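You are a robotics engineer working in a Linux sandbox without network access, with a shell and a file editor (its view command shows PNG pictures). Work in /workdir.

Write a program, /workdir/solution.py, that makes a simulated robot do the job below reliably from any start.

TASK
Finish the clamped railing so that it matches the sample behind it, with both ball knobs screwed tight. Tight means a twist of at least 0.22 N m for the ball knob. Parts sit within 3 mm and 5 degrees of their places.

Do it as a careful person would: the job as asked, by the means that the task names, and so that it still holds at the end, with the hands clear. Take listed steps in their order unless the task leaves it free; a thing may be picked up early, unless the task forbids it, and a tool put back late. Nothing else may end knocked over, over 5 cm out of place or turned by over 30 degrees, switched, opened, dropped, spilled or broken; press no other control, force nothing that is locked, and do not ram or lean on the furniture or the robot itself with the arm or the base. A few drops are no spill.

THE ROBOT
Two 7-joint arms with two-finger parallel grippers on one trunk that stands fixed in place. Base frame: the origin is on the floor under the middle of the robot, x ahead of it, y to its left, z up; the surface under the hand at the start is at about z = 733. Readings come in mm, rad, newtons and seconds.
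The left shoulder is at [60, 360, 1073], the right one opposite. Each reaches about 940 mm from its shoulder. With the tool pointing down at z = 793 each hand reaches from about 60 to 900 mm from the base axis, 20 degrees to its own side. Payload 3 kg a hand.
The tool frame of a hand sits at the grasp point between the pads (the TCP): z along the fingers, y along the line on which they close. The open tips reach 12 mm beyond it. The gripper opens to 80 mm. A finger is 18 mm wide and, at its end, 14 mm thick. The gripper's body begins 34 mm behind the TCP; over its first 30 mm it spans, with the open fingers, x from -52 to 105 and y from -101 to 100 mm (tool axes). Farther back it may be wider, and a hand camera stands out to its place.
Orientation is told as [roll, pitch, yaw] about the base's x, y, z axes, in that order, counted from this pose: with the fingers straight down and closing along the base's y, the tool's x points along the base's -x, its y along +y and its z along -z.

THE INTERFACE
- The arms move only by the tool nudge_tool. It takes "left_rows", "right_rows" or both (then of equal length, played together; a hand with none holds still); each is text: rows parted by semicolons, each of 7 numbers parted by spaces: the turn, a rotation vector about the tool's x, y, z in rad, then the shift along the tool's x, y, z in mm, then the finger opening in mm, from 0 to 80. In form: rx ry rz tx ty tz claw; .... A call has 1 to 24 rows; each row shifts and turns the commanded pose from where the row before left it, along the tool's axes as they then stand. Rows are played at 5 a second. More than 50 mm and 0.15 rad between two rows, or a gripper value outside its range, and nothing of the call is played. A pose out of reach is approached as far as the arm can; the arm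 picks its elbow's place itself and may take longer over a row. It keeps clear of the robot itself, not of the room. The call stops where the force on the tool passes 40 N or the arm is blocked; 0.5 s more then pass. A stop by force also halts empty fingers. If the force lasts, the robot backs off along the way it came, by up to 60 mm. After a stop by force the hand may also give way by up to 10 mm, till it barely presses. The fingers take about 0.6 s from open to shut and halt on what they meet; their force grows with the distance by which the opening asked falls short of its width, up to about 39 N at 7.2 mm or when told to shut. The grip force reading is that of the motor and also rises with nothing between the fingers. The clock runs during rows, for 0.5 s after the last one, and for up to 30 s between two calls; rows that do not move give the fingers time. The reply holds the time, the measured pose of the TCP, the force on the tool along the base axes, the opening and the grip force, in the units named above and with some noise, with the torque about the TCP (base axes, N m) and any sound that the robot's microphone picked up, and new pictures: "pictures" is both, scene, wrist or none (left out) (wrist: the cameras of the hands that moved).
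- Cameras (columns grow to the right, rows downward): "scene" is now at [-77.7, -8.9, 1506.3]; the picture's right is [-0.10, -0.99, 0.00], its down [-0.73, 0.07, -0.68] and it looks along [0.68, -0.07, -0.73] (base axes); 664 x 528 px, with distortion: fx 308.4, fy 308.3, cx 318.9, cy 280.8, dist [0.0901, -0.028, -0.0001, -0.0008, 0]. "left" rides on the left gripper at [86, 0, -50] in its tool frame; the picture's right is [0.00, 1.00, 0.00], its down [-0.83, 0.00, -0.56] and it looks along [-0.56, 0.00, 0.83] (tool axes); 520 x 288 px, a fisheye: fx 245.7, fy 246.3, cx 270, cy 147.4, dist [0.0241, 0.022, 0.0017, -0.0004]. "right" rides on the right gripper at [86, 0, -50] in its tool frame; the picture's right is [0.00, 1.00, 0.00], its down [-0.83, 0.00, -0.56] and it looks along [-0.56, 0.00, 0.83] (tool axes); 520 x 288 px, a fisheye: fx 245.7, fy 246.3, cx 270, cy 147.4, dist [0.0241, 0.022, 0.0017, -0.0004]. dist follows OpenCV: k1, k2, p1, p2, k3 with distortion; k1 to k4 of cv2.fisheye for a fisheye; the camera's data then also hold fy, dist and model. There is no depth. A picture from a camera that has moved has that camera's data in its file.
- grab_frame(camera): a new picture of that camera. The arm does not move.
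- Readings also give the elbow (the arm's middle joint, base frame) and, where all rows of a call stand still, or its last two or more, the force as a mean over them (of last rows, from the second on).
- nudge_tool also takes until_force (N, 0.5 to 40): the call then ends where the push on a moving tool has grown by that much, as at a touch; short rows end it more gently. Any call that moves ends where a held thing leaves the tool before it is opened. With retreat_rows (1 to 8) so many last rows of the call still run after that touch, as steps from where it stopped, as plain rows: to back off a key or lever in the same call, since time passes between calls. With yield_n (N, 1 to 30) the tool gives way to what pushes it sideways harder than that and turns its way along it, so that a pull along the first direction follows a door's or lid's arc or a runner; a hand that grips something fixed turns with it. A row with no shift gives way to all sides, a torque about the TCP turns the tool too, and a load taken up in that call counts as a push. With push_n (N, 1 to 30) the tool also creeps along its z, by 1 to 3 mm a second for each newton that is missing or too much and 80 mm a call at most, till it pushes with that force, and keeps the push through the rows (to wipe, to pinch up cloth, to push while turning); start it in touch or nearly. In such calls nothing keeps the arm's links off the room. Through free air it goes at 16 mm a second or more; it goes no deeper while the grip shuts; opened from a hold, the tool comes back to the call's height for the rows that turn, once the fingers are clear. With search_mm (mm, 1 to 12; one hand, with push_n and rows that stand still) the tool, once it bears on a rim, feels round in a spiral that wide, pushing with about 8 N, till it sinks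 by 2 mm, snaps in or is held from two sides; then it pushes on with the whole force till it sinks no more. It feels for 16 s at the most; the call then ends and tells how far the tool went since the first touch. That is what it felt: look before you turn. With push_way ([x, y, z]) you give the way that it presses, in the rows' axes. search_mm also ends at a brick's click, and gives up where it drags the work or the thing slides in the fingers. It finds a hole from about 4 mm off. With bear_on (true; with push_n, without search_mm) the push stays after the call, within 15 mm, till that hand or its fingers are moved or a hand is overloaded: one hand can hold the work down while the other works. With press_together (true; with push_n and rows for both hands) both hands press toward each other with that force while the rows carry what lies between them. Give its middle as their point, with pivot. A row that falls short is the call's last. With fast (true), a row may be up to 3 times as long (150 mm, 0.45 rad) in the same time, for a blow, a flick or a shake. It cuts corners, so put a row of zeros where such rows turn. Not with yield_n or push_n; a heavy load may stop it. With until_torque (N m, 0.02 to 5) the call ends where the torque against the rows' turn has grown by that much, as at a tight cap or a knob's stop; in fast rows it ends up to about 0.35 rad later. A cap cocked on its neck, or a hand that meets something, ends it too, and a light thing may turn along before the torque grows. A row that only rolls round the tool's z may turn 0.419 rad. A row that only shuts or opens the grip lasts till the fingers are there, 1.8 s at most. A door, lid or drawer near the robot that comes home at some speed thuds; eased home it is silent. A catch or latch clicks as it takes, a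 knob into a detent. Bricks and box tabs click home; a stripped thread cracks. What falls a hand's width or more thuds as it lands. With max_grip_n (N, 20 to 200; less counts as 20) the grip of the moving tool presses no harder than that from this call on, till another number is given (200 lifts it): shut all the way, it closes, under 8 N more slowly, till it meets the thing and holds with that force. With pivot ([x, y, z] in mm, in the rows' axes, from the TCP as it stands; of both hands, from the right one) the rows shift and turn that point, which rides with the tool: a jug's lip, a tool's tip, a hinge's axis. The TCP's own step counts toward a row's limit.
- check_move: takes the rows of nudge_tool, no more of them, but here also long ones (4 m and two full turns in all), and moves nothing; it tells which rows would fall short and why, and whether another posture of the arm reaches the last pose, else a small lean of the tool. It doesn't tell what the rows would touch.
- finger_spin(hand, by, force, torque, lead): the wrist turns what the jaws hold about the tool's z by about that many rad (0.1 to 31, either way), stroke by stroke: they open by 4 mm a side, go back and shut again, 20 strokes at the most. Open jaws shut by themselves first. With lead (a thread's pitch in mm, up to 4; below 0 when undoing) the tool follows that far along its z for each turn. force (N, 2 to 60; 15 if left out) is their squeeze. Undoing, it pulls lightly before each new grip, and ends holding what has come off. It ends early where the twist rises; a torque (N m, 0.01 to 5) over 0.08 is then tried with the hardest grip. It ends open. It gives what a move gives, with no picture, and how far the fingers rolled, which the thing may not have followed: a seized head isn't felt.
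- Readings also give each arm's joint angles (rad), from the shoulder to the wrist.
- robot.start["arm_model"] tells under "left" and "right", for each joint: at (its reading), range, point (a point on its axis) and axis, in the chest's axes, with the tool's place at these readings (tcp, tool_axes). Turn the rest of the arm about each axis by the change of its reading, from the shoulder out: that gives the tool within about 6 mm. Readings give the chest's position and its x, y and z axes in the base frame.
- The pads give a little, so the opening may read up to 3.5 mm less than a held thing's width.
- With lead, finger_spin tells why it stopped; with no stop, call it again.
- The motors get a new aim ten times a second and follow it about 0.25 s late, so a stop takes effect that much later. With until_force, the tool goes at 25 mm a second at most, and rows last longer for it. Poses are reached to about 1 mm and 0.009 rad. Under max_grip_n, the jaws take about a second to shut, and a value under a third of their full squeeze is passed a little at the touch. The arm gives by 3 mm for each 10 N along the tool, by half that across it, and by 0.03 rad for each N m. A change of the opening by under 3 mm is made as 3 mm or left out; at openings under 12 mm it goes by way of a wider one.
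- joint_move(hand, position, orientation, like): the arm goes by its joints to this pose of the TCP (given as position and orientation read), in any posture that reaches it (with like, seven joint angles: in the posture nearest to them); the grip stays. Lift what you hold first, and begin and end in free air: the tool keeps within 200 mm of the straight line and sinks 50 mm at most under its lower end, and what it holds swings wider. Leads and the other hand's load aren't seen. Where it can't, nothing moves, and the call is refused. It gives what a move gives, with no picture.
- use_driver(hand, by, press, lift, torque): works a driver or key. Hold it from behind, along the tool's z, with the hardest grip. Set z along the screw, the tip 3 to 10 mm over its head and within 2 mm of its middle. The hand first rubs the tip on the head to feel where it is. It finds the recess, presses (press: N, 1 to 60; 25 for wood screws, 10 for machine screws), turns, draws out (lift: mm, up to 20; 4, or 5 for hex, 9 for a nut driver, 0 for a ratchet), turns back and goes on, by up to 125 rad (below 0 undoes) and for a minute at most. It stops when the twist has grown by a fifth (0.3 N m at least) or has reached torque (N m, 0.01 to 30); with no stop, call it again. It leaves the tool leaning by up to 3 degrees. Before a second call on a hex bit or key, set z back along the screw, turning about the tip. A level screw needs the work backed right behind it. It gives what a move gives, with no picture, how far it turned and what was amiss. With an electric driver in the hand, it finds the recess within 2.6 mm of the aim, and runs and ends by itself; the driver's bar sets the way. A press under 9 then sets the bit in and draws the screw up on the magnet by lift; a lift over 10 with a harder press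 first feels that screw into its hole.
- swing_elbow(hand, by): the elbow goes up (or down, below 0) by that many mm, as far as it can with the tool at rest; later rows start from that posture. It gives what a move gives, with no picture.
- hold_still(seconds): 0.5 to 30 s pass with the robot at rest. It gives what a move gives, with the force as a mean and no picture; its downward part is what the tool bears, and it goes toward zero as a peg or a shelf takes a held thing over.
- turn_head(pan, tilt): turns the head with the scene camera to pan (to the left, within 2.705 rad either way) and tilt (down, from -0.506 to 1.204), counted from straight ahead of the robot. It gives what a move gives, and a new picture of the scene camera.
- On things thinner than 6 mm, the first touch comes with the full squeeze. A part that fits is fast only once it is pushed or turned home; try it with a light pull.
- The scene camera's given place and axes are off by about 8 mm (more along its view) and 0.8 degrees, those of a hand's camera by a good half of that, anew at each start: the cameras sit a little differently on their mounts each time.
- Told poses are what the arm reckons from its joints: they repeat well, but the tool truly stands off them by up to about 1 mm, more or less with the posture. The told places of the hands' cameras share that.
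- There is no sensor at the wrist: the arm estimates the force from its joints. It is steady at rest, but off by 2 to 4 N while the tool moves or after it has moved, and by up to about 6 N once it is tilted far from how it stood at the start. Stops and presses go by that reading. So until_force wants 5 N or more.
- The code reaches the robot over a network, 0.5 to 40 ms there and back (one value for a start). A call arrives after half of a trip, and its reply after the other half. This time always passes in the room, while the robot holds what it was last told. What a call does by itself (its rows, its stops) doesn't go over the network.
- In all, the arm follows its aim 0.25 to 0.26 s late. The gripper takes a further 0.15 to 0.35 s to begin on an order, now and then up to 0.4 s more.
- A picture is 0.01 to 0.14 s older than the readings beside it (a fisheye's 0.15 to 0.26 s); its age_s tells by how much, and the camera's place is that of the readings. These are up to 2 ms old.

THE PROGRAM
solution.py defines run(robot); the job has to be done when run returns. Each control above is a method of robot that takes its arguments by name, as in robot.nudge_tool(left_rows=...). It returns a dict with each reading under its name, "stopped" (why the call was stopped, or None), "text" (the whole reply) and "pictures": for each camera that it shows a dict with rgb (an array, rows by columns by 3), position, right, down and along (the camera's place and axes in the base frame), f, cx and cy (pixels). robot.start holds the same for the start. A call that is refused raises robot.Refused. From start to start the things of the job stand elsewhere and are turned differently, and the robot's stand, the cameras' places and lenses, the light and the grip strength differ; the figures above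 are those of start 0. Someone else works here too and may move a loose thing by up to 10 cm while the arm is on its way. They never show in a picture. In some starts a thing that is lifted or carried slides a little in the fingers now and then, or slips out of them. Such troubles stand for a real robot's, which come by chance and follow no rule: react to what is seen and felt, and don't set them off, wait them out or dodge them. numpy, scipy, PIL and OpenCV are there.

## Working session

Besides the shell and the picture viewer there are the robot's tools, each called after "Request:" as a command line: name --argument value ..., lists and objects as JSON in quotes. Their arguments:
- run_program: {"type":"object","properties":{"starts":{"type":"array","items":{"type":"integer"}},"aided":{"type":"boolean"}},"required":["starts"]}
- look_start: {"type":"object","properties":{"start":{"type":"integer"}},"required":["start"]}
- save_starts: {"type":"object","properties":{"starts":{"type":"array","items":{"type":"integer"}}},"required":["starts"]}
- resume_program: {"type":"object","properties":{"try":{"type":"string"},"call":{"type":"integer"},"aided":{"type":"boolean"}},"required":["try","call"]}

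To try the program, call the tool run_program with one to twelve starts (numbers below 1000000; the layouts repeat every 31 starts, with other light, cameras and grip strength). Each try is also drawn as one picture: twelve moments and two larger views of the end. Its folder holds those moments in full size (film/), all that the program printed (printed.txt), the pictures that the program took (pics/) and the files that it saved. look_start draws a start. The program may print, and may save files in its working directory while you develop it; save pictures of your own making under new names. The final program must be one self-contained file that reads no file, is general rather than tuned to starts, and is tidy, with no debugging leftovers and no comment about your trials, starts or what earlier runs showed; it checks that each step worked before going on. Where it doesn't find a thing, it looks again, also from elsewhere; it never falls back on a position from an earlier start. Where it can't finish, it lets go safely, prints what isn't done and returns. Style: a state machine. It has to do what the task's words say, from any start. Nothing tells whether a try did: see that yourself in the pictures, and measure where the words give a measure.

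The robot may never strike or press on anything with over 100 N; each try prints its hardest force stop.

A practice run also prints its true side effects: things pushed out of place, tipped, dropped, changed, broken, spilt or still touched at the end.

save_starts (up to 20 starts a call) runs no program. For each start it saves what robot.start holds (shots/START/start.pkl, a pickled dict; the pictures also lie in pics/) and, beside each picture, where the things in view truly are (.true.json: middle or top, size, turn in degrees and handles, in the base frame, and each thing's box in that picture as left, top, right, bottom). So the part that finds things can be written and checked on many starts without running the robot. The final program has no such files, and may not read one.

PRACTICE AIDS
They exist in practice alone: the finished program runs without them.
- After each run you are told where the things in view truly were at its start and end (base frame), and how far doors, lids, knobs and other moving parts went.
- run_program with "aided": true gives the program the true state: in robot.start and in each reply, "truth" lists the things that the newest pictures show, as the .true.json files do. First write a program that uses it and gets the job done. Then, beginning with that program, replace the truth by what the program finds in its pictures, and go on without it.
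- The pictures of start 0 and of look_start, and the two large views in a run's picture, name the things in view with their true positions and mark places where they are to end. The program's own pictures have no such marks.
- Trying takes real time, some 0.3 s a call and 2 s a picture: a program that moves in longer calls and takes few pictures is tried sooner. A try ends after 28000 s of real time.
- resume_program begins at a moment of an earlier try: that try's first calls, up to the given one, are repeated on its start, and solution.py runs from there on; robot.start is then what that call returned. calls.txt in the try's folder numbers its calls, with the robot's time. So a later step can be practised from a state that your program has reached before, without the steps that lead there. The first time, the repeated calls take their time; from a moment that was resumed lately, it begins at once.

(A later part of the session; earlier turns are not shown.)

```bash
cd /workdir/dev/src; cat 01_base.py 02_shapes.py 05_arm.py
```

```text
"""Finish a clamped railing so that it matches the sample behind it.

The robot finds the frame, calibrates its cameras on it, reads the order of the balusters from the
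sample and finds the loose parts. Each part is then picked and taken to its place. A part that no
grip takes there directly is first laid down where one does. Lengths are mm, angles rad, and poses
4 x 4 matrices in the base frame.
"""
import heapq
import itertools
from contextlib import suppress
from dataclasses import dataclass, field, replace

import cv2
import numpy as np
from scipy.spatial import ConvexHull
from scipy.spatial.transform import Rotation

HANDS = ("left", "right")
TABLE = 733.0
UP = np.array([0.0, 0.0, 1.0])
TOOL_DOWN = np.diag([-1.0, 1.0, -1.0])


class Setback(Exception):
    """A step did not work; the job goes on from a new look at the table."""


def other_hand(hand):
    return HANDS[hand == "left"]


# ---------------------------------------------------------------- geometry

def unit(v):
    return v / (np.linalg.norm(v, axis=-1, keepdims=True) + 1e-12)


def turn(vector):
    vector = np.asarray(vector, float)
    return Rotation.from_rotvec(vector.reshape(-1, 3)).as_matrix().reshape(vector.shape + (3,))


def turn_vector(matrix):
    return Rotation.from_matrix(matrix.reshape(-1, 3, 3)).as_rotvec().reshape(matrix.shape[:-1])


def yawed(angle):
    return turn(np.multiply.outer(angle, UP))


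def wrapped(angle):
    return (angle + np.pi) % (2 * np.pi) - np.pi


def angle_between(a, b):
    return np.arctan2(np.linalg.norm(np.cross(a, b), axis=-1), np.sum(a * b, axis=-1))


def shortest_turn(a, b):
    """The rotation vector that takes direction a to direction b."""
    return unit(np.cross(a, b)) * angle_between(a, b)[..., None]


def pose(position=(0, 0, 0), rotation=np.eye(3)):
    position = np.asarray(position, float)
    out = np.zeros(np.broadcast_shapes(position.shape[:-1], rotation.shape[:-2]) + (4, 4))
    out[..., :3, :3], out[..., :3, 3], out[..., 3, 3] = rotation, position, 1
    return out


def place(poses):
    return poses[..., :3, 3]


def axes(poses):
    return poses[..., :3, :3]


def inverse(poses):
    return np.linalg.inv(poses)


def shifted(poses, offset):
    return pose(place(poses) + offset, axes(poses))


def carried(poses, points):
    """Points given in the axes of one or many poses, in the outer frame."""
    return points @ np.swapaxes(axes(poses), -1, -2) + place(poses)[..., None, :]


def grid(*ranges):
    return np.stack(np.meshgrid(*ranges, indexing="ij"), -1).reshape(-1, len(ranges)).astype(float)


def ramp(value, low, high):
    return np.clip((value - low) / (high - low), 0, 1)
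# ---------------------------------------------------------------- shapes of the things

class Piece:
    """A convex solid of one colour, with points along its edges and the two faces that meet there."""

    def __init__(self, corners, colour, spacing):
        self.corners, self.colour = corners, colour
        self.low, self.high = corners.min(0), corners.max(0)
        hull = ConvexHull(corners)
        self.planes = np.unique(hull.equations.round(5), axis=0)
        rows = []
        for face, (normal, others) in enumerate(zip(hull.equations[:, :3], hull.neighbors)):
            for side, other in enumerate(others):
                if other > face and normal @ hull.equations[other, :3] < 0.9999:
                    a, b = corners[np.delete(hull.simplices[face], side)]
                    count = max(1, round(np.linalg.norm(b - a) / spacing))
                    for share in (np.arange(count) + 0.5) / count:
                        rows.append([a + share * (b - a), unit(b - a), normal, hull.equations[other, :3]])
        self.edges = np.array(rows)


def block(low, high, colour, spacing=6.0):
    return Piece(grid(*zip(low, high)), colour, spacing)


def turned(profile, colour, x=0.0, z=0.0):
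    """A solid of revolution about the z axis from (height, radius) pairs."""
    ring = np.linspace(0, 2 * np.pi, 20, endpoint=False)
    corners = [[x + 1.006 * r * np.cos(a), 1.006 * r * np.sin(a), z + s] for s, r in profile for a in ring]
    return Piece(np.array(corners), colour, 3.5)


def mirrored(profile):
    return [(-s, r) for s, r in profile]


class Shape:
    """A union of convex pieces; holes are (x, y, z, radius) in faces that look along z."""

    def __init__(self, name, pieces, holes=(), round_=False):
        self.name, self.pieces, self.round = name, pieces, round_
        self.holes = np.array(holes, float).reshape(-1, 4)
        self.edges = np.concatenate([p.edges for p in pieces])
        self.edge_colours = np.concatenate([[p.colour] * len(p.edges) for p in pieces])
        points = np.concatenate([p.corners for p in pieces] + [self.edges[:, 0]])
        self.skin = points[np.unique(np.round(points / 5), axis=0, return_index=True)[1]]
        self.cloud = points[np.unique(np.round(points / 12), axis=0, return_index=True)[1]]
        self.middles = pose([(p.low + p.high) / 2 for p in pieces])
        self.halves = np.array([(p.high - p.low) / 2 for p in pieces])
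        self.colours = np.array([p.colour for p in pieces])


TENON = [(75, 7), (86, 7), (89, 4.5)]


def baluster(name, colour, both_ends, between):
    ends = [turned(TENON, "pale"), turned(mirrored(TENON), "pale")]
    profiles = both_ends + [mirrored(profile) for profile in both_ends] + between
    return Shape(name, ends + [turned(profile, colour) for profile in profiles], round_=True)


VASE = baluster("brown baluster", "brown", [[(61, 8.3), (68.5, 12.8), (75, 12.9)]], [
    [(-61, 8.3), (-50, 13.1), (-40, 15.5), (-31, 16.7), (-15, 14.8), (0, 12.2), (15, 9.7)],
    [(15, 9.7), (27, 7.9)], [(27, 7.9), (47, 7.1)], [(47, 7.1), (55, 11.5), (61, 8.3)]])
BOBBIN = baluster("teal baluster", "teal",
                  [[(16, 9), (22, 13.1), (28, 7.9)], [(28, 7.9), (55, 7.9)], [(55, 7.9), (67, 13), (75, 13)]],
                  [[(-16, 9), (-8, 13.8), (8, 13.8), (16, 9)]])
BALUSTERS = (VASE, BOBBIN)
BALL = [(0.5 + 19.6 * np.sin(a), 19.6 * np.cos(a)) for a in np.radians(np.arange(-63, 82, 18))] + [(20, 0.5)]
KNOB = Shape("ball knob", [turned(BALL, "brown"), turned([(-28, 15.9), (-24, 15.9), (-17, 9.5)], "brown")], round_=True)
KNOB_BASE = 28.0

POST_X, SLOT_X = 178.0, 56.0 * np.arange(-2, 3)
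FRAME_FOOT, POST_TOP, STUD_TOP = 36.0, 150.0, 188.0
RAIL = Shape("top rail", [block((-200, -23, -13), (200, 23, 13), "brown")],
             holes=[(x, 0, 13, 8.5) for x in (-POST_X, POST_X)])


def frame_pieces():
    """Bottom rail and posts, with the origin in the mouth of the middle hole and x along the rail."""
    return [block((-200, -25, -FRAME_FOOT), (200, 25, 0), "brown")] + [
        block((x - 17, -17, 0), (x + 17, 17, POST_TOP), "brown") for x in (-POST_X, POST_X)]


FRAME = Shape("frame", frame_pieces() + [piece for x in (-POST_X, POST_X) for piece in (
    turned([(POST_TOP, 8), (171, 8), (174, 5.5)], "pale", x),
    turned([(174, 4), (STUD_TOP, 4)], "steel", x),
    block((x + np.sign(x) * 22 - 4, -28, -FRAME_FOOT), (x + np.sign(x) * 22 + 4, 28, -2), "steel"),
    block((x + np.sign(x) * 34 - 22, -32, -FRAME_FOOT), (x + np.sign(x) * 34 + 22, 32, 4 - FRAME_FOOT), "steel"))],
    holes=[(x, 0, 0, 7.2) for x in SLOT_X])
SAMPLE_FOOT = 94.0
SAMPLE = Shape("sample", frame_pieces() + [
    block((-200, -23, POST_TOP), (200, 23, 176), "brown"),
    block((-210, -50, -SAMPLE_FOOT), (210, 50, -FRAME_FOOT), "pale"),
    block((-130, -17, 0), (130, 17, POST_TOP), "other")]
    + [turned(BALL, "brown", x, 176 + KNOB_BASE) for x in (-POST_X, POST_X)])
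LONG_RACK = Shape("rack", [block((-100, -20, -10), (100, 20, 10), "pale")])
SHORT_RACK = Shape("rack", [block((-65, -20, -10), (65, 20, 10), "pale")])


@dataclass(eq=False)
class Thing:
    shape: Shape
    pose: np.ndarray
    laid: bool = False
    doubted: bool = False
    shoves: int = 0
    troubles: int = 0


LYING = {VASE: (16.0, -0.04), BOBBIN: (14.0, 0.0), KNOB: (20.0, 0.19), RAIL: (23.0, 0.0)}
STANDING = {BOBBIN: 95.0, KNOB: KNOB_BASE, RAIL: 13.0, LONG_RACK: 10.0, SHORT_RACK: 10.0}


def upright(at):
    return np.abs(at[..., 2, 2]) > 0.8


def resting(shape, x, y, yaw, lying):
    """Poses of a thing at rest on the table."""
    height, rise = LYING[shape] if lying else (STANDING[shape], 1.0)
    toppled = turn(np.arccos(rise) * np.array([0, -1, 0] if shape.round else [1, 0, 0]))
    return pose(np.stack(np.broadcast_arrays(x, y, TABLE + height), -1), yawed(yaw) @ toppled)


@dataclass(eq=False)
class Seat:
    """A part's place in the frame's axes, how high over it the part first touches, and when its turn comes."""
    shape: Shape
    local: np.ndarray
    entry: float
    stage: int
    part: Thing = None
    tight: bool = False
    emptied: bool = False


def railing_seats(pattern):
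    """The seats for a pattern of (shape, foot down), in the order of work: vases first, from the posts inward."""
    slots = sorted(zip(SLOT_X, pattern), key=lambda slot: (slot[1][0] is not VASE, -abs(slot[0])))
    return ([Seat(shape, pose([x, 0, 75], turn([0 if foot_down else np.pi, 0, 0])), 14, 0)
             for x, (shape, foot_down) in slots]
            + [Seat(RAIL, pose([0, 0, POST_TOP + 13]), STUD_TOP - POST_TOP, 1)]
            + [Seat(KNOB, pose([x, 0, POST_TOP + 26 + KNOB_BASE]), 12, 2) for x in (-POST_X, POST_X)])


def aligning(shape, at, goal):
    """The least rigid motion that brings a part to a pose; a round part may end spun about its axis."""
    spin = shortest_turn(at[:3, 2], goal[:3, 2]) if shape.round else turn_vector(axes(goal) @ axes(at).T)
    return pose(place(goal), turn(spin)) @ pose(-place(at))


def apart(shape, at, goal):
    """The farthest that any point of a part is from where it would be at another pose."""
    points = carried(at, shape.cloud)
    return np.linalg.norm(carried(aligning(shape, at, goal), points) - points, axis=1).max()


def solids(things, colour=None):
    """The boxes round the pieces of some things, or round those of one colour, as poses and half sizes."""
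    chosen = [(t, (t.shape.colours == colour) | (colour is None)) for t in things]
    return (np.concatenate([t.pose @ t.shape.middles[own] for t, own in chosen] + [np.zeros((0, 4, 4))]),
            np.concatenate([t.shape.halves[own] for t, own in chosen] + [np.zeros((0, 3))]))


def joined(*boxes):
    return tuple(np.concatenate(part) for part in zip(*boxes))


def hidden(eyes, points, boxes, margin=1.0):
    """Which lines of sight from the eyes to the points pass through one of the boxes."""
    eyes, points = np.broadcast_arrays(eyes, points)
    back, half = inverse(boxes[0]), boxes[1][:, None] + margin
    start = carried(back, eyes.reshape(-1, 3))
    way = carried(back, points.reshape(-1, 3)) - start
    way[np.abs(way) < 1e-9] = 1e-9
    a, b = (-half - start) / way, (half - start) / way
    enter, leave = np.minimum(a, b).max(-1), np.maximum(a, b).min(-1)
    return ((enter < leave) & (enter < 1) & (leave > 0)).any(0).reshape(points.shape[:-1])


def backed(eyes, points, boxes, margin=1.0):
    """Which lines of sight go on from the points to one of the boxes."""
    return hidden(points, points + 800 * unit(points - eyes), boxes, margin)


# ---------------------------------------------------------------- shape of a hand, in tool axes

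HAND_CAMERA = pose([86, 0, -51], np.array([[0, 1, 0], [-0.827, 0, -0.562], [-0.562, 0, 0.827]]).T)
HAND_BODY = np.array([[(-32, -102, -100), (32, 102, -34)], [(-52, -16, -85), (-26, 16, -48)],
                      [(32, -14, -85), (106, 14, -34)], [(-48, -55, -165), (48, 55, -100)]], float)


def box_skin(low, high, spacing):
    points = grid(*[np.linspace(a, b, int(np.ceil((b - a) / spacing)) + 1) for a, b in zip(low, high)])
    sides = (np.isclose(points, low) | np.isclose(points, high))[:, :2].any(1)
    return points[sides | np.isclose(points[:, 2], high[2])]


def tapered(points):
    """The housing narrows toward the fingers and toward its ends."""
    x, y, z = points.T
    return np.stack([x * (0.67 + ramp(-z, 34, 100) * (0.33 - 0.2 * (y / 102) ** 2)),
                     y * (0.95 + 0.05 * ramp(-z, 34, 50)), z], 1)


BODY_CLOUD = np.concatenate([tapered(box_skin(*HAND_BODY[0], 13))]
                            + [box_skin(low, high, step) for (low, high), step in zip(HAND_BODY[1:], (16, 15, 25))])
# The wrist's handle and the gripper's lead stand out on opposite sides; the hands are mirror images.
BUMPS = {hand: np.concatenate([box_skin((-39, 55, -145), (39, 96, -104), 18),
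                               box_skin((-10, -100, -116), (10, -55, -100), 23)]) * [1, side, 1]
         for hand, side in zip(HANDS, (1, -1))}


def finger_cloud(opening):
    rings = [(12, 9, 14), (2, 9, 14), (-8, 9.5, 16), (-20, 10, 21), (-34, 10.5, 26)]
    return np.array([[x * width, side * (opening / 2 + y * thick), z] for z, width, thick in rings
                     for x in (-1, 0, 1) for y in (0, 0.5, 1) for side in (-1, 1)])


def body_cloud(hand):
    return np.concatenate([BODY_CLOUD, BUMPS[hand]])


def hand_cloud(hand, opening):
    return np.concatenate([finger_cloud(opening), body_cloud(hand)])


def hand_boxes(tool, opening):
    """What a hand hides from a camera: the fingers and the body."""
    middles = [(0, side * (opening / 2 + y), z) for side in (-1, 1) for y, z in ((7, 0), (14, -23))] + [(0, 0, -67)]
    halves = [(10, 8, 13), (11, 15, 11)] * 2 + [(32, 102, 33)]
    return tool @ pose(middles), np.array(halves, float)
# ---------------------------------------------------------------- room to move in

LINK_GAP, ARM_GAP = 6.0, 170.0


class Terrain:
    """The heights of things over the table, once for each of several margins round them."""
    MARGINS = np.array([1, 2.5, 4, 7, 12, 20, 35])
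    CORNER, CELLS = np.array([200, -1000]), np.array([1000, 1900])

    def __init__(self, things):
        self.boxes = solids(things)
        self.heights = np.full((len(self.MARGINS), *self.CELLS), 15, np.uint16)
        ring = yawed(np.linspace(0, 2 * np.pi, 16, endpoint=False))[:, :2, 0]
        corners = [carried(t.pose, piece.corners) for t in things for piece in t.shape.pieces]
        for points in sorted(corners, key=lambda c: c[:, 2].max()):
            foot = cv2.convexHull((points[:, :2] - self.CORNER).astype(np.float32))
            for margin, layer in zip(self.MARGINS, self.heights):
                wide = (foot + (margin - 0.5) * ring).reshape(-1, 2)[:, ::-1]
                height = 10 * max(points[:, 2].max() - TABLE + margin, 1.5)
                cv2.fillConvexPoly(layer, cv2.convexHull(np.round(wide * 8).astype(np.int32)), height, shift=3)

    def room(self, clouds):
        """The widest margin that each cloud of points keeps from the things; 0 where it touches."""
        cells = np.clip(np.round(clouds[..., :2] - self.CORNER).astype(np.int32), 0, self.CELLS - 1)
        index = (cells[..., 0] * self.CELLS[1] + cells[..., 1]).reshape(-1, clouds.shape[-2])
        heights = 10 * (clouds[..., 2] - TABLE).reshape(index.shape)
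        room, left = np.zeros(len(index)), np.arange(len(index))
        for margin, layer in zip(self.MARGINS, self.heights):
            left = left[(heights[left] > layer.ravel()[index[left]]).all(1)]
            room[left] = margin
        return room.reshape(clouds.shape[:-2])

    def link_room(self, links):
        """How far the balls that stand for an arm's links keep from the things and the table."""
        room = links[..., 2] - TABLE
        for box, half in zip(*self.boxes):
            if box[2, 3] + np.abs(box[2, :3]) @ half > links[..., 2].min(initial=np.inf) - 100:
                outside = np.maximum(np.abs((links - place(box)) @ axes(box)) - half, 0)
                room = np.minimum(room, np.linalg.norm(outside, axis=-1))
        return (room - Arm.BALLS[:, -1]).min(-1)


# ---------------------------------------------------------------- an arm

class Arm:
    """Predicts the postures that the arm takes when its tool is led along a path."""
    NEUTRAL = np.array([0, -0.2, 0, 2.2, 0, 1.15, 0])
    STRETCHED_ELBOW = 0.62
    # Offsets from the wrist toward the elbow, the bulge of the forearm, the tool's axis and its tip; radius.
    BALLS = np.array([(384, 0, 0, 0, 65), (300, 0, 0, 0, 62), (230, 0, 0, 0, 60), (170, 25, 0, 0, 58),
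                      (110, 65, 0, 0, 48), (55, 82, 0, 0, 46), (0, 85, 0, 0, 54), (0, 40, 0, 0, 52), (0, 0, 0, 0, 52),
                      (0, 0, 44, 0, 50), (0, 0, 88, -40, 48), (0, 0, 88, 10, 50), (0, 0, 88, 60, 48)])

    def __init__(self, model, chest):
        self.zero, self.limits = np.array(model["at"]), np.array(model["range"])
        self.limits[3, 0] = self.STRETCHED_ELBOW
        self.points = carried(chest, np.array(model["point"]))
        self.axes = unit(np.array(model["axis"]) @ axes(chest).T)
        self.tool = chest @ pose(model["tcp"], np.array(model["tool_axes"]).T)
        self.skews = np.cross(np.eye(3), self.axes[:, None])
        self.shoulder = self.points[0]
        self.neutral = np.append(self.NEUTRAL[:6], self.limits[6].mean())
        tool, _, joint_axes = self.forward(self.neutral[None])
        self.middle_yaw = np.arctan2(-tool[0, 1, 0], -tool[0, 0, 0])
        self.yaw_signs = np.sign(joint_axes[0, [0, 6], 2])

    def forward(self, joints):
        """Tool poses, and a point on and the direction of each joint's axis."""
        rotation, shift = np.tile(np.eye(3), (len(joints), 1, 1)), np.zeros((len(joints), 3))
        points, directions = np.empty((2, len(joints), 7, 3))
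        angles = (joints - self.zero).T[:, :, None, None]
        for k, (skew, sine, cosine) in enumerate(zip(self.skews, np.sin(angles), np.cos(angles))):
            points[:, k], directions[:, k] = rotation @ self.points[k] + shift, rotation @ self.axes[k]
            rotation = rotation @ (np.eye(3) + sine * skew + (1 - cosine) * (skew @ skew))
            shift = points[:, k] - rotation @ self.points[k]
        return pose(shift, rotation) @ self.tool, points, directions

    def approach(self, joints, goals, rounds):
        """Least joint motion toward the goal poses; also gives how far off they remain, in mm."""
        for _ in range(rounds):
            tools, points, directions = self.forward(joints)
            twist = np.cross(axes(tools), axes(goals), axis=1).sum(2) / 2
            error = np.concatenate([(place(goals) - place(tools)) / 1000, twist], 1)
            slopes = np.concatenate([np.cross(directions, place(tools)[:, None] - points) / 1000, directions], 2)
            damped = np.swapaxes(slopes, 1, 2) @ slopes + 2e-5 * np.eye(6)
            step = (slopes @ np.linalg.solve(damped, error[..., None]))[..., 0]
            joints = joints + step / np.maximum(1, np.abs(step).max(1, keepdims=True) / 0.35)
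        return joints, np.linalg.norm(error * [1000, 1000, 1000, 200, 200, 200], axis=1)

    def slack(self, joints):
        return np.minimum(joints - self.limits[:, 0], self.limits[:, 1] - joints).min(-1)

    def links(self, joints):
        """The middles of the balls that stand for the forearm and the wrist."""
        tools, points, directions = self.forward(joints)
        wrist, tip, side = points[:, 5], tools[:, :3, 2], np.sign(self.shoulder[1])
        across = unit(np.cross(tip, np.cross(place(tools) - wrist, tip)))
        ways = [side * directions[:, 4], -side * directions[:, 5], across, tip]
        return wrist[:, None] + self.BALLS[:, :4] @ np.stack(ways, 1)

    def bearing(self, positions):
        return np.arctan2(positions[..., 1] - self.shoulder[1], positions[..., 0] - self.shoulder[0])

    def course(self, tools):
        """Poses as position, lean from straight down, and yaw within the wrist's range."""
        lean = shortest_turn(-UP, tools[..., :3, 2])
        level = turn(-lean) @ axes(tools)
        middle = self.middle_yaw + self.bearing(place(tools))
        yaw = middle + wrapped(np.arctan2(-level[..., 1, 0], -level[..., 0, 0]) - middle)
        return np.concatenate([place(tools), lean[..., :2], yaw[..., None]], -1)

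    def rough_yaw(self, joints, course):
        """The tool's yaw as the wrist's joints tell it, which says on which side of its range the wrist is."""
        return self.middle_yaw + self.bearing(course) + self.yaw_signs[1] * (joints[6] - self.neutral[6] + joints[4])

    @staticmethod
    def poses(course):
        lean = np.concatenate([course[..., 3:5], 0 * course[..., :1]], -1)
        return pose(course[..., :3], turn(lean) @ yawed(course[..., 5]) @ TOOL_DOWN)

    def drawn_in(self, course, height):
        """About the same yaw with the tool straight down at an easy reach, where it can roll freely."""
        out = course[..., :2] - self.shoulder[:2]
        easy = course.copy()
        easy[..., :2] = self.shoulder[:2] + unit(out) * np.clip(np.linalg.norm(out, axis=-1, keepdims=True), 400, 620)
        middle = self.middle_yaw + self.bearing(course)
        easy[..., 2], easy[..., 3:5], easy[..., 5] = height, 0, np.clip(course[..., 5], middle - 2.6, middle + 2.6)
        return easy

    def solve(self, tools):
        """Postures for poses, as reached from the neutral one, and their slack (below 0: out of reach)."""
        goal = self.course(tools)
        easy, bearing = self.drawn_in(goal, 1000), self.bearing(goal)
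        joints = np.tile(self.neutral, (len(goal), 1))
        joints[:, [0, 6]] += self.yaw_signs * np.stack([bearing, easy[:, 5] - bearing - self.middle_yaw], 1)
        for share in np.linspace(0, 1, 7):
            joints, _ = self.approach(joints, self.poses(easy + share * (goal - easy)), 2)
        joints, miss = self.approach(joints, tools, 4)
        return joints, np.where(miss < 1, self.slack(joints), -1)

    def follow(self, joints, path):
        """The postures along a path, or None where the arm cannot keep to it."""
        least, postures = min(0.02, self.slack(joints) - 0.03), [joints[None]]
        for goal in path:
            posture, miss = self.approach(postures[-1], goal[None], 3)
            if miss[0] > 3 or self.slack(posture[0]) < least or np.abs(posture - postures[-1]).max() > 0.5:
                return None
            postures.append(posture)
        return np.concatenate(postures[1:])


def steps_along(corners, stride, twist):
    """A course through some corners, cut into steps of at most stride mm and twist rad."""
    steps = []
    for a, b in zip(corners, corners[1:]):
        spin = np.linalg.norm(b[3:5] - a[3:5]) + abs(b[5] - a[5])
        count = int(np.ceil(max(np.linalg.norm(b[:3] - a[:3]) / stride, spin / twist)))
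        steps += [a + (b - a) * k / count for k in range(1, count + 1)]
    return np.array(steps or corners[-1:])


def arm_gaps(links, tools, other_arm):
    """How far an arm's links and hand keep from the points along the other arm."""
    own = np.concatenate([links, carried(tools, np.array([[0, -60, -60], [0, 60, -60], [60, 0, -40]]))], 1)
    return np.linalg.norm(own[:, :, None] - other_arm, axis=-1).min((1, 2))


def find_route(arm, joints, start, goal, cloud, terrain, other_arm, pace):
    """The shortest of some ways up, over and down that the arm can follow with room all round."""
    first, last = arm.course(start), arm.course(goal)
    first[5] += 2 * np.pi * np.round((arm.rough_yaw(joints, first) - first[5]) / (2 * np.pi))
    lowest = max(first[2], last[2])
    least_gap = min(ARM_GAP, arm_gaps(arm.links(joints[None]), start[None], other_arm)[0] - 5)

    def raised(course, height):
        return np.concatenate([course[:2], [max(height, course[2])], course[3:]])

    ways = [[first, last]]
    for height in [lowest, lowest + 40] + [h for h in (920, 1000, 1070, 1130, 1200) if h > lowest + 60]:
        for up, down in itertools.product((height, first[2] + 40, 0), (height, last[2] + 40, 0)):
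            ends = raised(first, min(up, height)), raised(last, min(down, height))
            easy = arm.drawn_in(first, height), arm.drawn_in(last, height)
            ways += [[first, ends[0], *middle, ends[1], last] for middle in ([], easy[:1], easy[1:], easy)]
    distinct = {np.round(steps_along(way, 60, 0.3), 1).tobytes(): way for way in ways}
    fallback = None
    for way in sorted(distinct.values(), key=lambda way: len(steps_along(way, 20, 0.06))):
        fine = steps_along(way, 16, 0.08)
        passing = np.minimum(*(np.abs((fine - end) * [1, 1, 0, 200, 200, 200]).max(1) for end in (first, last)))
        clouds = carried(arm.poses(fine), cloud)
        room = np.minimum(terrain.room(clouds), clouds[..., 2].min(1) - TABLE)
        if (room < np.minimum(7, passing / 4 - 1)).any():
            continue
        roomy = (room >= np.minimum(20, passing / 4 - 1)).all()
        if fallback is not None and not roomy:
            continue
        path = arm.poses(steps_along(way, *pace))
        postures = arm.follow(joints, path)
        if postures is None:
            continue
        links = arm.links(postures)
        gaps = arm_gaps(links, path, other_arm)[len(path) // 8:]
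        if (terrain.link_room(links) > LINK_GAP).all() and (gaps > least_gap).all():
            if roomy:
                return path
            fallback = path
    return fallback
```

```bash
cd /workdir/dev/src; cat 06_grips.py
```

```text
# ---------------------------------------------------------------- ways to grip a part

@dataclass(eq=False)
class Grip:
    """The tool's pose in a part's axes, the width between the pads, and how much this grip is liked."""
    tool: np.ndarray
    width: float
    merit: float
    pitch: float
    along: float
    skew: float = 0.0


def skewing(along, skew):
    """A turn of a lying part about the upright through a place on its axis."""
    return pose(along * UP, turn([skew, 0, 0])) @ pose(-along * UP)


def clear_of_body(shape, tool):
    points = carried(inverse(tool), shape.edges[:, 0])
    return not ((points > HAND_BODY[:, :1] - 3) & (points < HAND_BODY[:, 1:] + 3)).all(-1).any()


def grips_on(shape, choices, back=2.0, turns=(0, 180), skews=(0,), to_shape=np.eye(4)):
    """Grips at places along a part's axis, pitched toward its foot, that keep the hand off the part."""
    grips = []
    for (along, degrees, merit), spin, skew in itertools.product(choices, np.radians(turns), np.radians(skews)):
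        pitch = np.radians(degrees)
        square = pose(along * UP, turn([0, -np.pi / 2 - pitch, 0]) @ yawed(np.pi + spin)) @ pose(-back * UP)
        tool = to_shape @ skewing(along, skew) @ square
        if clear_of_body(shape, tool):
            points = carried(inverse(tool), shape.edges[:, 0])
            between = points[(np.abs(points[:, 0]) < 10.5) & (points[:, 2] < 12), 1]
            tool = tool @ pose([0, (between.min() + between.max()) / 2, 0])
            grips.append(Grip(tool, np.ptp(between), merit - back / 15 - abs(skew), pitch, along, skew))
    return grips


def baluster_grips(shape, places):
    """The usual grips on a baluster; for where it lies hemmed in, shallow ones and skew ones that may turn it."""
    crosswise = [(along, degrees, merit - abs(degrees) / 100)
                 for along, merit in places for degrees in range(-30, 31, 15)]
    usual = grips_on(shape, crosswise + [(71, 45, 0), (-71, -45, -0.5), (71, 60, 0), (71, 75, 0), (71, 90, 0.2)])
    steep = [choice for choice in crosswise if abs(choice[1]) < 20]
    return usual, grips_on(shape, crosswise, 6.0), grips_on(shape, steep, 5.0, skews=(-32, -20, 20, 32))


GRIPS, SPARE_GRIPS, SKEW_GRIPS = {}, {}, {}
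GRIPS[VASE], SPARE_GRIPS[VASE], SKEW_GRIPS[VASE] = baluster_grips(
    VASE, [(-31, 0.3), (0, 0), (36, 0), (71, -0.3), (-71, -0.3)])
GRIPS[BOBBIN], SPARE_GRIPS[BOBBIN], SKEW_GRIPS[BOBBIN] = baluster_grips(BOBBIN, [(0, 0.3), (42, 0), (71, -0.3)])
RIGHTING_GRIPS = grips_on(KNOB, [(0, 65, 0.3)], turns=[0]) + grips_on(KNOB, [(0, 35, 0.3)], turns=[180])
GRIPS[KNOB] = grips_on(KNOB, [(0, degrees, degrees / 180) for degrees in (50, 75, 90)]) + RIGHTING_GRIPS
SPARE_GRIPS[KNOB] = [grip for back in (2.0, 6.0) for grip in grips_on(
    KNOB, [(0, degrees, -1) for degrees in range(-22, 45, 11)], back, range(0, 360, 30))]
RAIL_CHOICES = [(along, degrees, -abs(along) / 60 - abs(degrees) / 40)
                for along in range(-60, 61, 20) for degrees in (0, -10, 10, -20, 20, -30, 30)]
RAIL_TOP, RAIL_EDGE = (pose(rotation=np.array([up, np.cross([1, 0, 0], up), [1, 0, 0]]).T) for up in (UP, (0, 1, 0)))
GRIPS[RAIL] = grips_on(RAIL, RAIL_CHOICES, to_shape=RAIL_TOP)
SPARE_GRIPS[RAIL] = grips_on(RAIL, RAIL_CHOICES, 17.0, to_shape=RAIL_EDGE)
SAME_POSES = {BOBBIN: [pose(), pose(rotation=turn([np.pi, 0, 0]))], RAIL: [pose(), pose(rotation=yawed(np.pi))]}
GAPS = (2.5, 4, 7, 12)


@dataclass(eq=False)
class Press(Grip):
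    """Fingertips set on a lying baluster, or behind its end; width is their opening.

    track is how far it can roll under them, lead how far they gain on it for each mm that it rolls,
    and slides whether they can take it toward its foot and toward its head.
    """
    track: float = 0.0
    lead: float = 1.0
    slides: tuple = (False, False)


FINGERS_DOWN, LEANS = turn([0, -np.pi / 2, 0]), np.arange(-6, 7) / 8


def presses_on(shape, places):
    """The farther the fingers lean, the squarer they must stand to the baluster; a neck holds best for a drag."""
    presses = []
    for (along, radius), (yaw, pitch) in itertools.product(places, grid(np.arange(24) * np.pi / 12, LEANS)):
        neck, askew, across = radius < 10, abs(np.sin(2 * yaw)), abs(np.cos(yaw))
        if abs(pitch) < (0.8 if askew < 0.1 and neck else 0.6 if askew < 0.6 or neck else 0.3):
            tip = pose([radius, 0, along], turn([yaw, 0, 0]) @ turn([0, pitch, 0]) @ FINGERS_DOWN)
            tool = tip @ pose([9 * np.sign(np.round(tip[0, 0], 3)), 0, -12])
            track = 6.5 + 10 * across if pitch else 10 + 6 * across
            drags = neck or (across < 0.3 and radius > 13)
            merit = neck / 2 - abs(pitch) * (1 + askew)
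            presses.append(Press(tool, 0, merit, pitch, along, 0, track, 0.6 if neck else 1, (drags, drags)))
    return [press for press in presses if clear_of_body(shape, press.tool)]


def pushes_on(shape):
    """The back of a finger just behind either end; an open hand reaches farther past what stands beside it."""
    level, pushes = turn([0, -np.arcsin(LYING[shape][1]), 0]), []
    for end, opening, side, skew, pitch in grid((-1, 1), (0, 80), (-1, 1), (-0.25, 0, 0.25), LEANS):
        tip = pose(end * 94 * UP, level @ turn([side * np.pi / 2 + skew, 0, 0]) @ turn([0, pitch, 0]) @ FINGERS_DOWN)
        tool = tip @ pose([0, end * side * (opening / 2 + 14), -7])
        merit = 0.3 - abs(pitch) - 2 * abs(skew)
        pushes.append(Press(tool, opening, merit, pitch, end * 94, skew, slides=(end > 0, end < 0)))
    return pushes


PRESSES = {VASE: presses_on(VASE, [(-31, 17), (37, 7.5), (68, 13)]) + pushes_on(VASE),
           BOBBIN: presses_on(BOBBIN, [(0, 14), (42, 8), (-42, 8)]) + pushes_on(BOBBIN)}


def fitting_grips(seat):
    """The grips with which a part can be put into its seat."""
    grips, up = GRIPS[seat.shape], seat.local[2, 2]
    if seat.shape is KNOB:
        return [g for g in grips if g.pitch > 1.5]
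    return grips if seat.shape is RAIL else [g for g in grips if up * g.along > 60 and up * g.pitch > 0.5]


def lying_baluster(part):
    return part.shape in BALUSTERS and not upright(part.pose)


def rolls(part):
    return part.shape in BALUSTERS and abs(part.pose[2, 2]) < 0.25


def spun_level(at):
    """A round part's pose, spun about its axis till its x axis points as far up as it can."""
    return at @ pose(rotation=yawed(np.arctan2(at[..., 2, 1], at[..., 2, 0])))


def spins(shape, at, coarse=False):
    """The turns about its axis by which a grip on a part can be shifted."""
    if not shape.round:
        degrees = [0]
    elif upright(at).all():
        degrees = np.arange(0, 360, 45 if coarse else 10)
    else:
        degrees = [0] if coarse else np.arange(-30, 31, 6)
    return pose(rotation=yawed(np.radians(degrees)))


def off_table(tools):
    """Draws tools back along their fingers, by a few mm at most, till the tips clear the table."""
    tips = carried(tools, grid([-9, 9], [-30, 30], [12]))[..., 2].min(-1)
    back = np.clip((TABLE + 3.5 - tips) / np.maximum(-tools[..., 2, 2], 0.3), 0, 6)
    return shifted(tools, -back[..., None] * tools[..., :3, 2])


def way_out(tools):
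    """The steepest way up in the plane of the pads."""
    return unit(UP - tools[..., :3, 1] * tools[..., 2, 1, None])


def footprint(shape, poses):
    """A part's points, brought down to where anything that stands beside it is met."""
    return carried(poses, shape.cloud) * [1, 1, 0] + (TABLE + 12) * UP


@dataclass
class Hold:
    """A hand at a grip on a part."""
    hand: str
    grip: Grip
    part_pose: np.ndarray
    tool: np.ndarray
    opening: float
    score: float


GOOD, FAIR, POOR = 1.0, 0.5, -1.0


def best_score(holds):
    return max((hold.score for hold in holds), default=-np.inf)


class Planner:
    """Finds holds on parts, and free spots on the table from which a part can be fitted."""
    MOST_FAILURES = 3

    def __init__(self, arms):
        self.arms, self.failed = arms, []

    @staticmethod
    def ease(tools, width, terrain):
        """How far hands may be off before they touch anything, and the opening that allows most."""
        ease, opening = np.zeros(len(tools)), np.zeros(len(tools))
        left = np.flatnonzero((tools[:, 2, 2] < -0.45) & (terrain.room(carried(tools, finger_cloud(width + 5))) > 0))
        body = carried(tools[left], BODY_CLOUD)
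        body_room = np.minimum(terrain.room(body), 2 * (body[..., 2].min(1, initial=np.inf) - TABLE - 2))
        for gap in np.minimum(GAPS, (80 - width) / 2):
            fingers = terrain.room(carried(tools[left], finger_cloud(width + 2 * gap)))
            room = np.minimum(np.minimum(fingers, body_room), gap)
            better = room > ease[left]
            ease[left[better]], opening[left[better]] = room[better], width + 2 * gap
        return ease, opening

    def rate(self, hand, tools, ease, terrain, lift):
        """Scores for tool poses that the arm reaches, also lift mm higher; minus infinity for the others."""
        arm, scores = self.arms[hand], np.full(len(tools), -np.inf)
        ease = np.minimum(ease, terrain.room(carried(tools, BUMPS[hand])))
        left = np.flatnonzero((ease > 0) & (np.linalg.norm(place(tools) - arm.shoulder, axis=1) < 1000))
        if len(left):
            joints, slack = arm.solve(tools[left])
            above, miss = arm.approach(joints, shifted(tools[left], lift * UP), 4)
            slack = np.where(miss < 1, np.minimum(slack, arm.slack(above)), -1)
            room = terrain.link_room(arm.links(joints)) - LINK_GAP
            good = (slack > 0.04) & (room > 2)
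            merit = (np.log(ease[left]) + 0.7 * np.log(np.clip(slack, 0.01, 0.4) / 0.4)
                     + 0.5 * np.log(np.clip(room, 1, 25) / 25)
                     - np.abs(tools[left, 2, 1]) - 0.1 * np.abs(joints[:, [2, 4, 6]]).sum(1))
            scores[left[good]] = merit[good]
        failures = sum(np.abs((tools - tool) * [50, 50, 50, 1]).max((1, 2)) < 20
                       for who, tool in self.failed if who == hand)
        return np.where(failures < self.MOST_FAILURES, scores - 0.8 * failures, -np.inf)

    def holds(self, shape, at, terrain, grips=None, hands=HANDS, each=1):
        """The best hold or holds of each hand with each grip on a part at a pose, best first."""
        starts = at @ np.array(SAME_POSES.get(shape, [pose()]))
        starts = spun_level(starts) if shape.round else starts
        grips = GRIPS[shape] if grips is None else grips
        poses = (starts[:, None] @ spins(shape, at)).reshape(-1, 4, 4)
        tools = off_table(poses @ np.array([grip.tool for grip in grips])[:, None])
        ease, opening = np.swapaxes([self.ease(t, grip.width, terrain) for t, grip in zip(tools, grips)], 0, 1)
        holds = []
        for hand in hands:
            scores = self.rate(hand, tools.reshape(-1, 4, 4), ease.ravel(), terrain, 35).reshape(ease.shape)
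            holds += [Hold(hand, grip, poses[k], tools[g, k], opening[g, k], scores[g, k] + grip.merit)
                      for g, grip in enumerate(grips) for k in np.argsort(-scores[g])[:each] if scores[g, k] > -np.inf]
        return sorted(holds, key=lambda hold: -hold.score)

    def best_at(self, hold, shape, spots, terrain):
        """The best score of a hold's hand and grip on a part at each of some spots."""
        turns = spins(shape, spots, coarse=True)
        tools = off_table(spots[:, None] @ turns @ hold.grip.tool).reshape(-1, 4, 4)
        ease = self.ease(tools, hold.grip.width, terrain)[0]
        return self.rate(hold.hand, tools, ease * (ease >= 4), terrain, 35).reshape(len(spots), -1).max(1)

    def picks(self, part, terrain):
        """The holds on a loose part; the spare ones too where the usual ones are poor."""
        holds = self.holds(part.shape, part.pose, terrain)
        if best_score(holds) < GOOD and part.shape in SPARE_GRIPS and not upright(part.pose):
            holds += self.holds(part.shape, part.pose, terrain, SPARE_GRIPS[part.shape])
        return sorted(holds, key=lambda hold: -hold.score)

    def all_picks(self, part, terrain):
        """The picks on a loose part; where they are poor, also skew ones, best with room for it to turn square."""
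        holds = self.picks(part, terrain)
        if best_score(holds) <= FAIR and rolls(part):
            for hold in self.holds(part.shape, part.pose, terrain, SKEW_GRIPS[part.shape]):
                square = footprint(part.shape, hold.part_pose @ skewing(hold.grip.along, hold.grip.skew))
                holds.append(hold if terrain.room(square) else replace(hold, score=hold.score - 0.7))
        return sorted(holds, key=lambda hold: -hold.score)

    @staticmethod
    def free_spots(shape, lying, frame, terrain):
        """Resting poses on the table before the frame, with room round the part; and that room.

        A rail on its edge is set down so far aslant that it tips onto its underside when it is let go.
        """
        yaws = [-30, -15, 0, 15, 30, 150, 165, 180, 195, 210] if shape is RAIL else range(0, 360 if lying else 1, 30)
        x, y, yaw = grid(np.arange(-400, 401, 40), np.arange(80, 340, 30), np.radians(yaws)).T
        spots = frame @ shifted(resting(shape, x, y, yaw, lying), -place(frame)[2] * UP)
        if lying and shape is RAIL:
            spots = shifted(spots @ pose(rotation=turn([-0.65, 0, 0])), 3.2 * UP)
        clouds = footprint(shape, spots)
        room = terrain.room(clouds)
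        local = carried(inverse(frame), clouds)
        free = (room >= 20) & (np.abs(local[..., 0]).max(1) < 470) & (local[..., 1].max(1) < 350)
        return spots[free], room[free]

    def stations(self, part, lying, holds, fits, frame, terrain):
        """Pairs of a hold and a spot to put the part with it, best where one of the fits takes it up again."""
        spots, room = self.free_spots(part.shape, lying, frame, terrain)
        if not len(spots):
            return []
        taken_up = [self.best_at(fit, part.shape, spots, terrain) + fit.score for fit in fits]
        later = np.max(taken_up + [np.full(len(spots), -20.0)], axis=0)
        later += np.log(room) - np.linalg.norm(place(spots) - place(part.pose), axis=1) / 600
        options, useful = [], []
        for hold in (hold for hold in holds if useful.count(hold.hand) < 4):
            near = np.linalg.norm(place(spots)[:, :2] - self.arms[hold.hand].shoulder[:2], axis=1) < 800
            best = np.argsort(np.where(near, -later, np.inf))[:200]
            scores = self.best_at(hold, part.shape, spots[best], terrain) + later[best] + 3 * hold.score
            options += [(scores[k], hold, spots[best[k]]) for k in np.argsort(-scores)[:12] if scores[k] > -np.inf]
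            useful += [hold.hand] * bool(scores.max() > -np.inf)
        return [option[1:] for option in sorted(options, key=lambda option: -option[0])]

    def way_stations(self, part, holds, fits, frame, terrain):
        """Stations for a part; a toppled knob or rail that no hold sets upright is laid where it can be righted."""
        found = self.stations(part, part.shape in BALUSTERS, holds, fits, frame, terrain)
        if found or part.shape in BALUSTERS:
            return found
        righting = [Hold(hand, grip, part.pose, grip.tool, 80, 0) for hand in HANDS for grip in RIGHTING_GRIPS]
        return self.stations(part, True, holds, righting if part.shape is KNOB else [], frame, terrain)


class Shoving:
    """Plans how fingertips that press on a lying baluster bring it to a better place.

    The baluster slides lengthwise with them, and rolls crosswise by half of their way.
    Its places are cells, counted in steps along and across it.
    """
    CELL, SPAN, COSTS = np.array([[12], [6]]), np.array([26, 14]), np.array([0.04, 0.09])

    def __init__(self, planner, part, terrain):
        self.planner, self.part, self.terrain, self.grips = planner, part, terrain, PRESSES[part.shape]
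        self.tools = spun_level(part.pose) @ np.array([grip.tool for grip in self.grips])
        across = unit(np.cross(part.pose[:3, 2], UP))
        self.ways = self.CELL * np.array([np.cross(UP, across), across])
        self.tracks, self.backs, self.forths = np.array([(press.track, *press.slides) for press in self.grips]).T
        clouds = np.array([np.concatenate([finger_cloud(press.width), BODY_CLOUD]) for press in self.grips])
        self.clouds = carried(self.tools, clouds)
        self.scores = {}

    def moved(self, cell):
        return shifted(self.part.pose, cell @ self.ways)

    def jam(self, cell):
        """How many of the baluster's points would be close to other things."""
        return (self.terrain.room(footprint(self.part.shape, self.moved(cell))[:, None]) < 2.5).sum()

    def presses(self, cell):
        """The score of each hand with each press when the fingertips are at a cell."""
        if cell not in self.scores:
            tools = shifted(self.tools, cell @ self.ways)
            ease = np.minimum(self.terrain.room(self.clouds + cell @ self.ways), 12)
            scores = np.array([self.planner.rate(hand, tools, ease * (ease > 1), self.terrain, 35) for hand in HANDS])
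            self.scores[cell] = scores + [grip.merit for grip in self.grips]
        return self.scores[cell]

    def along(self, path):
        """The fingertips' cells as the baluster goes through some cells in one stroke, and the presses' scores."""
        rolled = path[:, 1] - (path[:, 1].max() + path[:, 1].min()) / 2
        cells = path + rolled[:, None] * [0, 1]
        scores = np.min([self.presses(tuple(cell)) for cell in cells], axis=0)
        slid = np.diff(path[:, 0])
        able = self.tracks >= np.ptp(rolled) * self.CELL[1]
        able &= (-self.backs <= slid.min()) & (slid.max() <= self.forths)
        return cells, np.where(able, scores, -np.inf)

    def paths(self, least, picks):
        """Chains of cells to where the best of some picks scores over least, the most worthwhile first."""
        queue, done = [(0.0, True, ((0, 0),))], set()
        while queue:
            cost, going_on, path = heapq.heappop(queue)
            cell = path[-1]
            if not going_on:
                yield np.array(path)
            elif cell not in done:
                done.add(cell)
                score = best_score(picks(Thing(self.part.shape, self.moved(cell)), self.terrain))
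                if score > least and any(cell):
                    heapq.heappush(queue, (cost + 2 * max(GOOD + 0.5 - score, 0), False, path))
                for step in itertools.product((-1, 0, 1), repeat=2):
                    beside = (cell[0] + step[0], cell[1] + step[1])
                    fresh = beside not in done and (np.abs(beside) <= self.SPAN).all()
                    if fresh and self.jam(beside) <= self.jam(cell):
                        press = self.along(np.array([cell, beside]))[1].max()
                        if press > -np.inf:
                            toil = np.abs(step) @ self.COSTS * (1 + max(GOOD - press, 0) / 2)
                            heapq.heappush(queue, (cost + toil, True, path + (beside,)))

    def strokes(self, path):
        """Holds that go along all of a path, each with the fingers' way from there and the baluster's shift.

        Flat fingertips start short of the baluster's top; an edge, which would squeeze it out there, starts on it.
        """
        cells, scores = self.along(path)
        for h, k in zip(*np.unravel_index(np.argsort(-scores, axis=None)[:10], scores.shape)):
            if scores[h, k] > -np.inf:
                press = self.grips[k]
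                start = shifted(self.tools[k], cells[0] @ self.ways * (press.track >= 10))
                yield (Hold(HANDS[h], press, self.part.pose, start, press.width, scores[h, k]),
                       path[1:] * [1, 1 + press.lead] @ self.ways, path[-1] @ self.ways)

    def first_strokes(self, least, picks):
        """The strokes with which a way to a better place can begin, the best ways and the longest strokes first."""
        tried = set()
        for path in itertools.islice(self.paths(least, picks), 12):
            for count in range(min(len(path), 9), 1, -1):
                if path[:count].tobytes() not in tried:
                    tried.add(path[:count].tobytes())
                    yield from self.strokes(path[:count])
```

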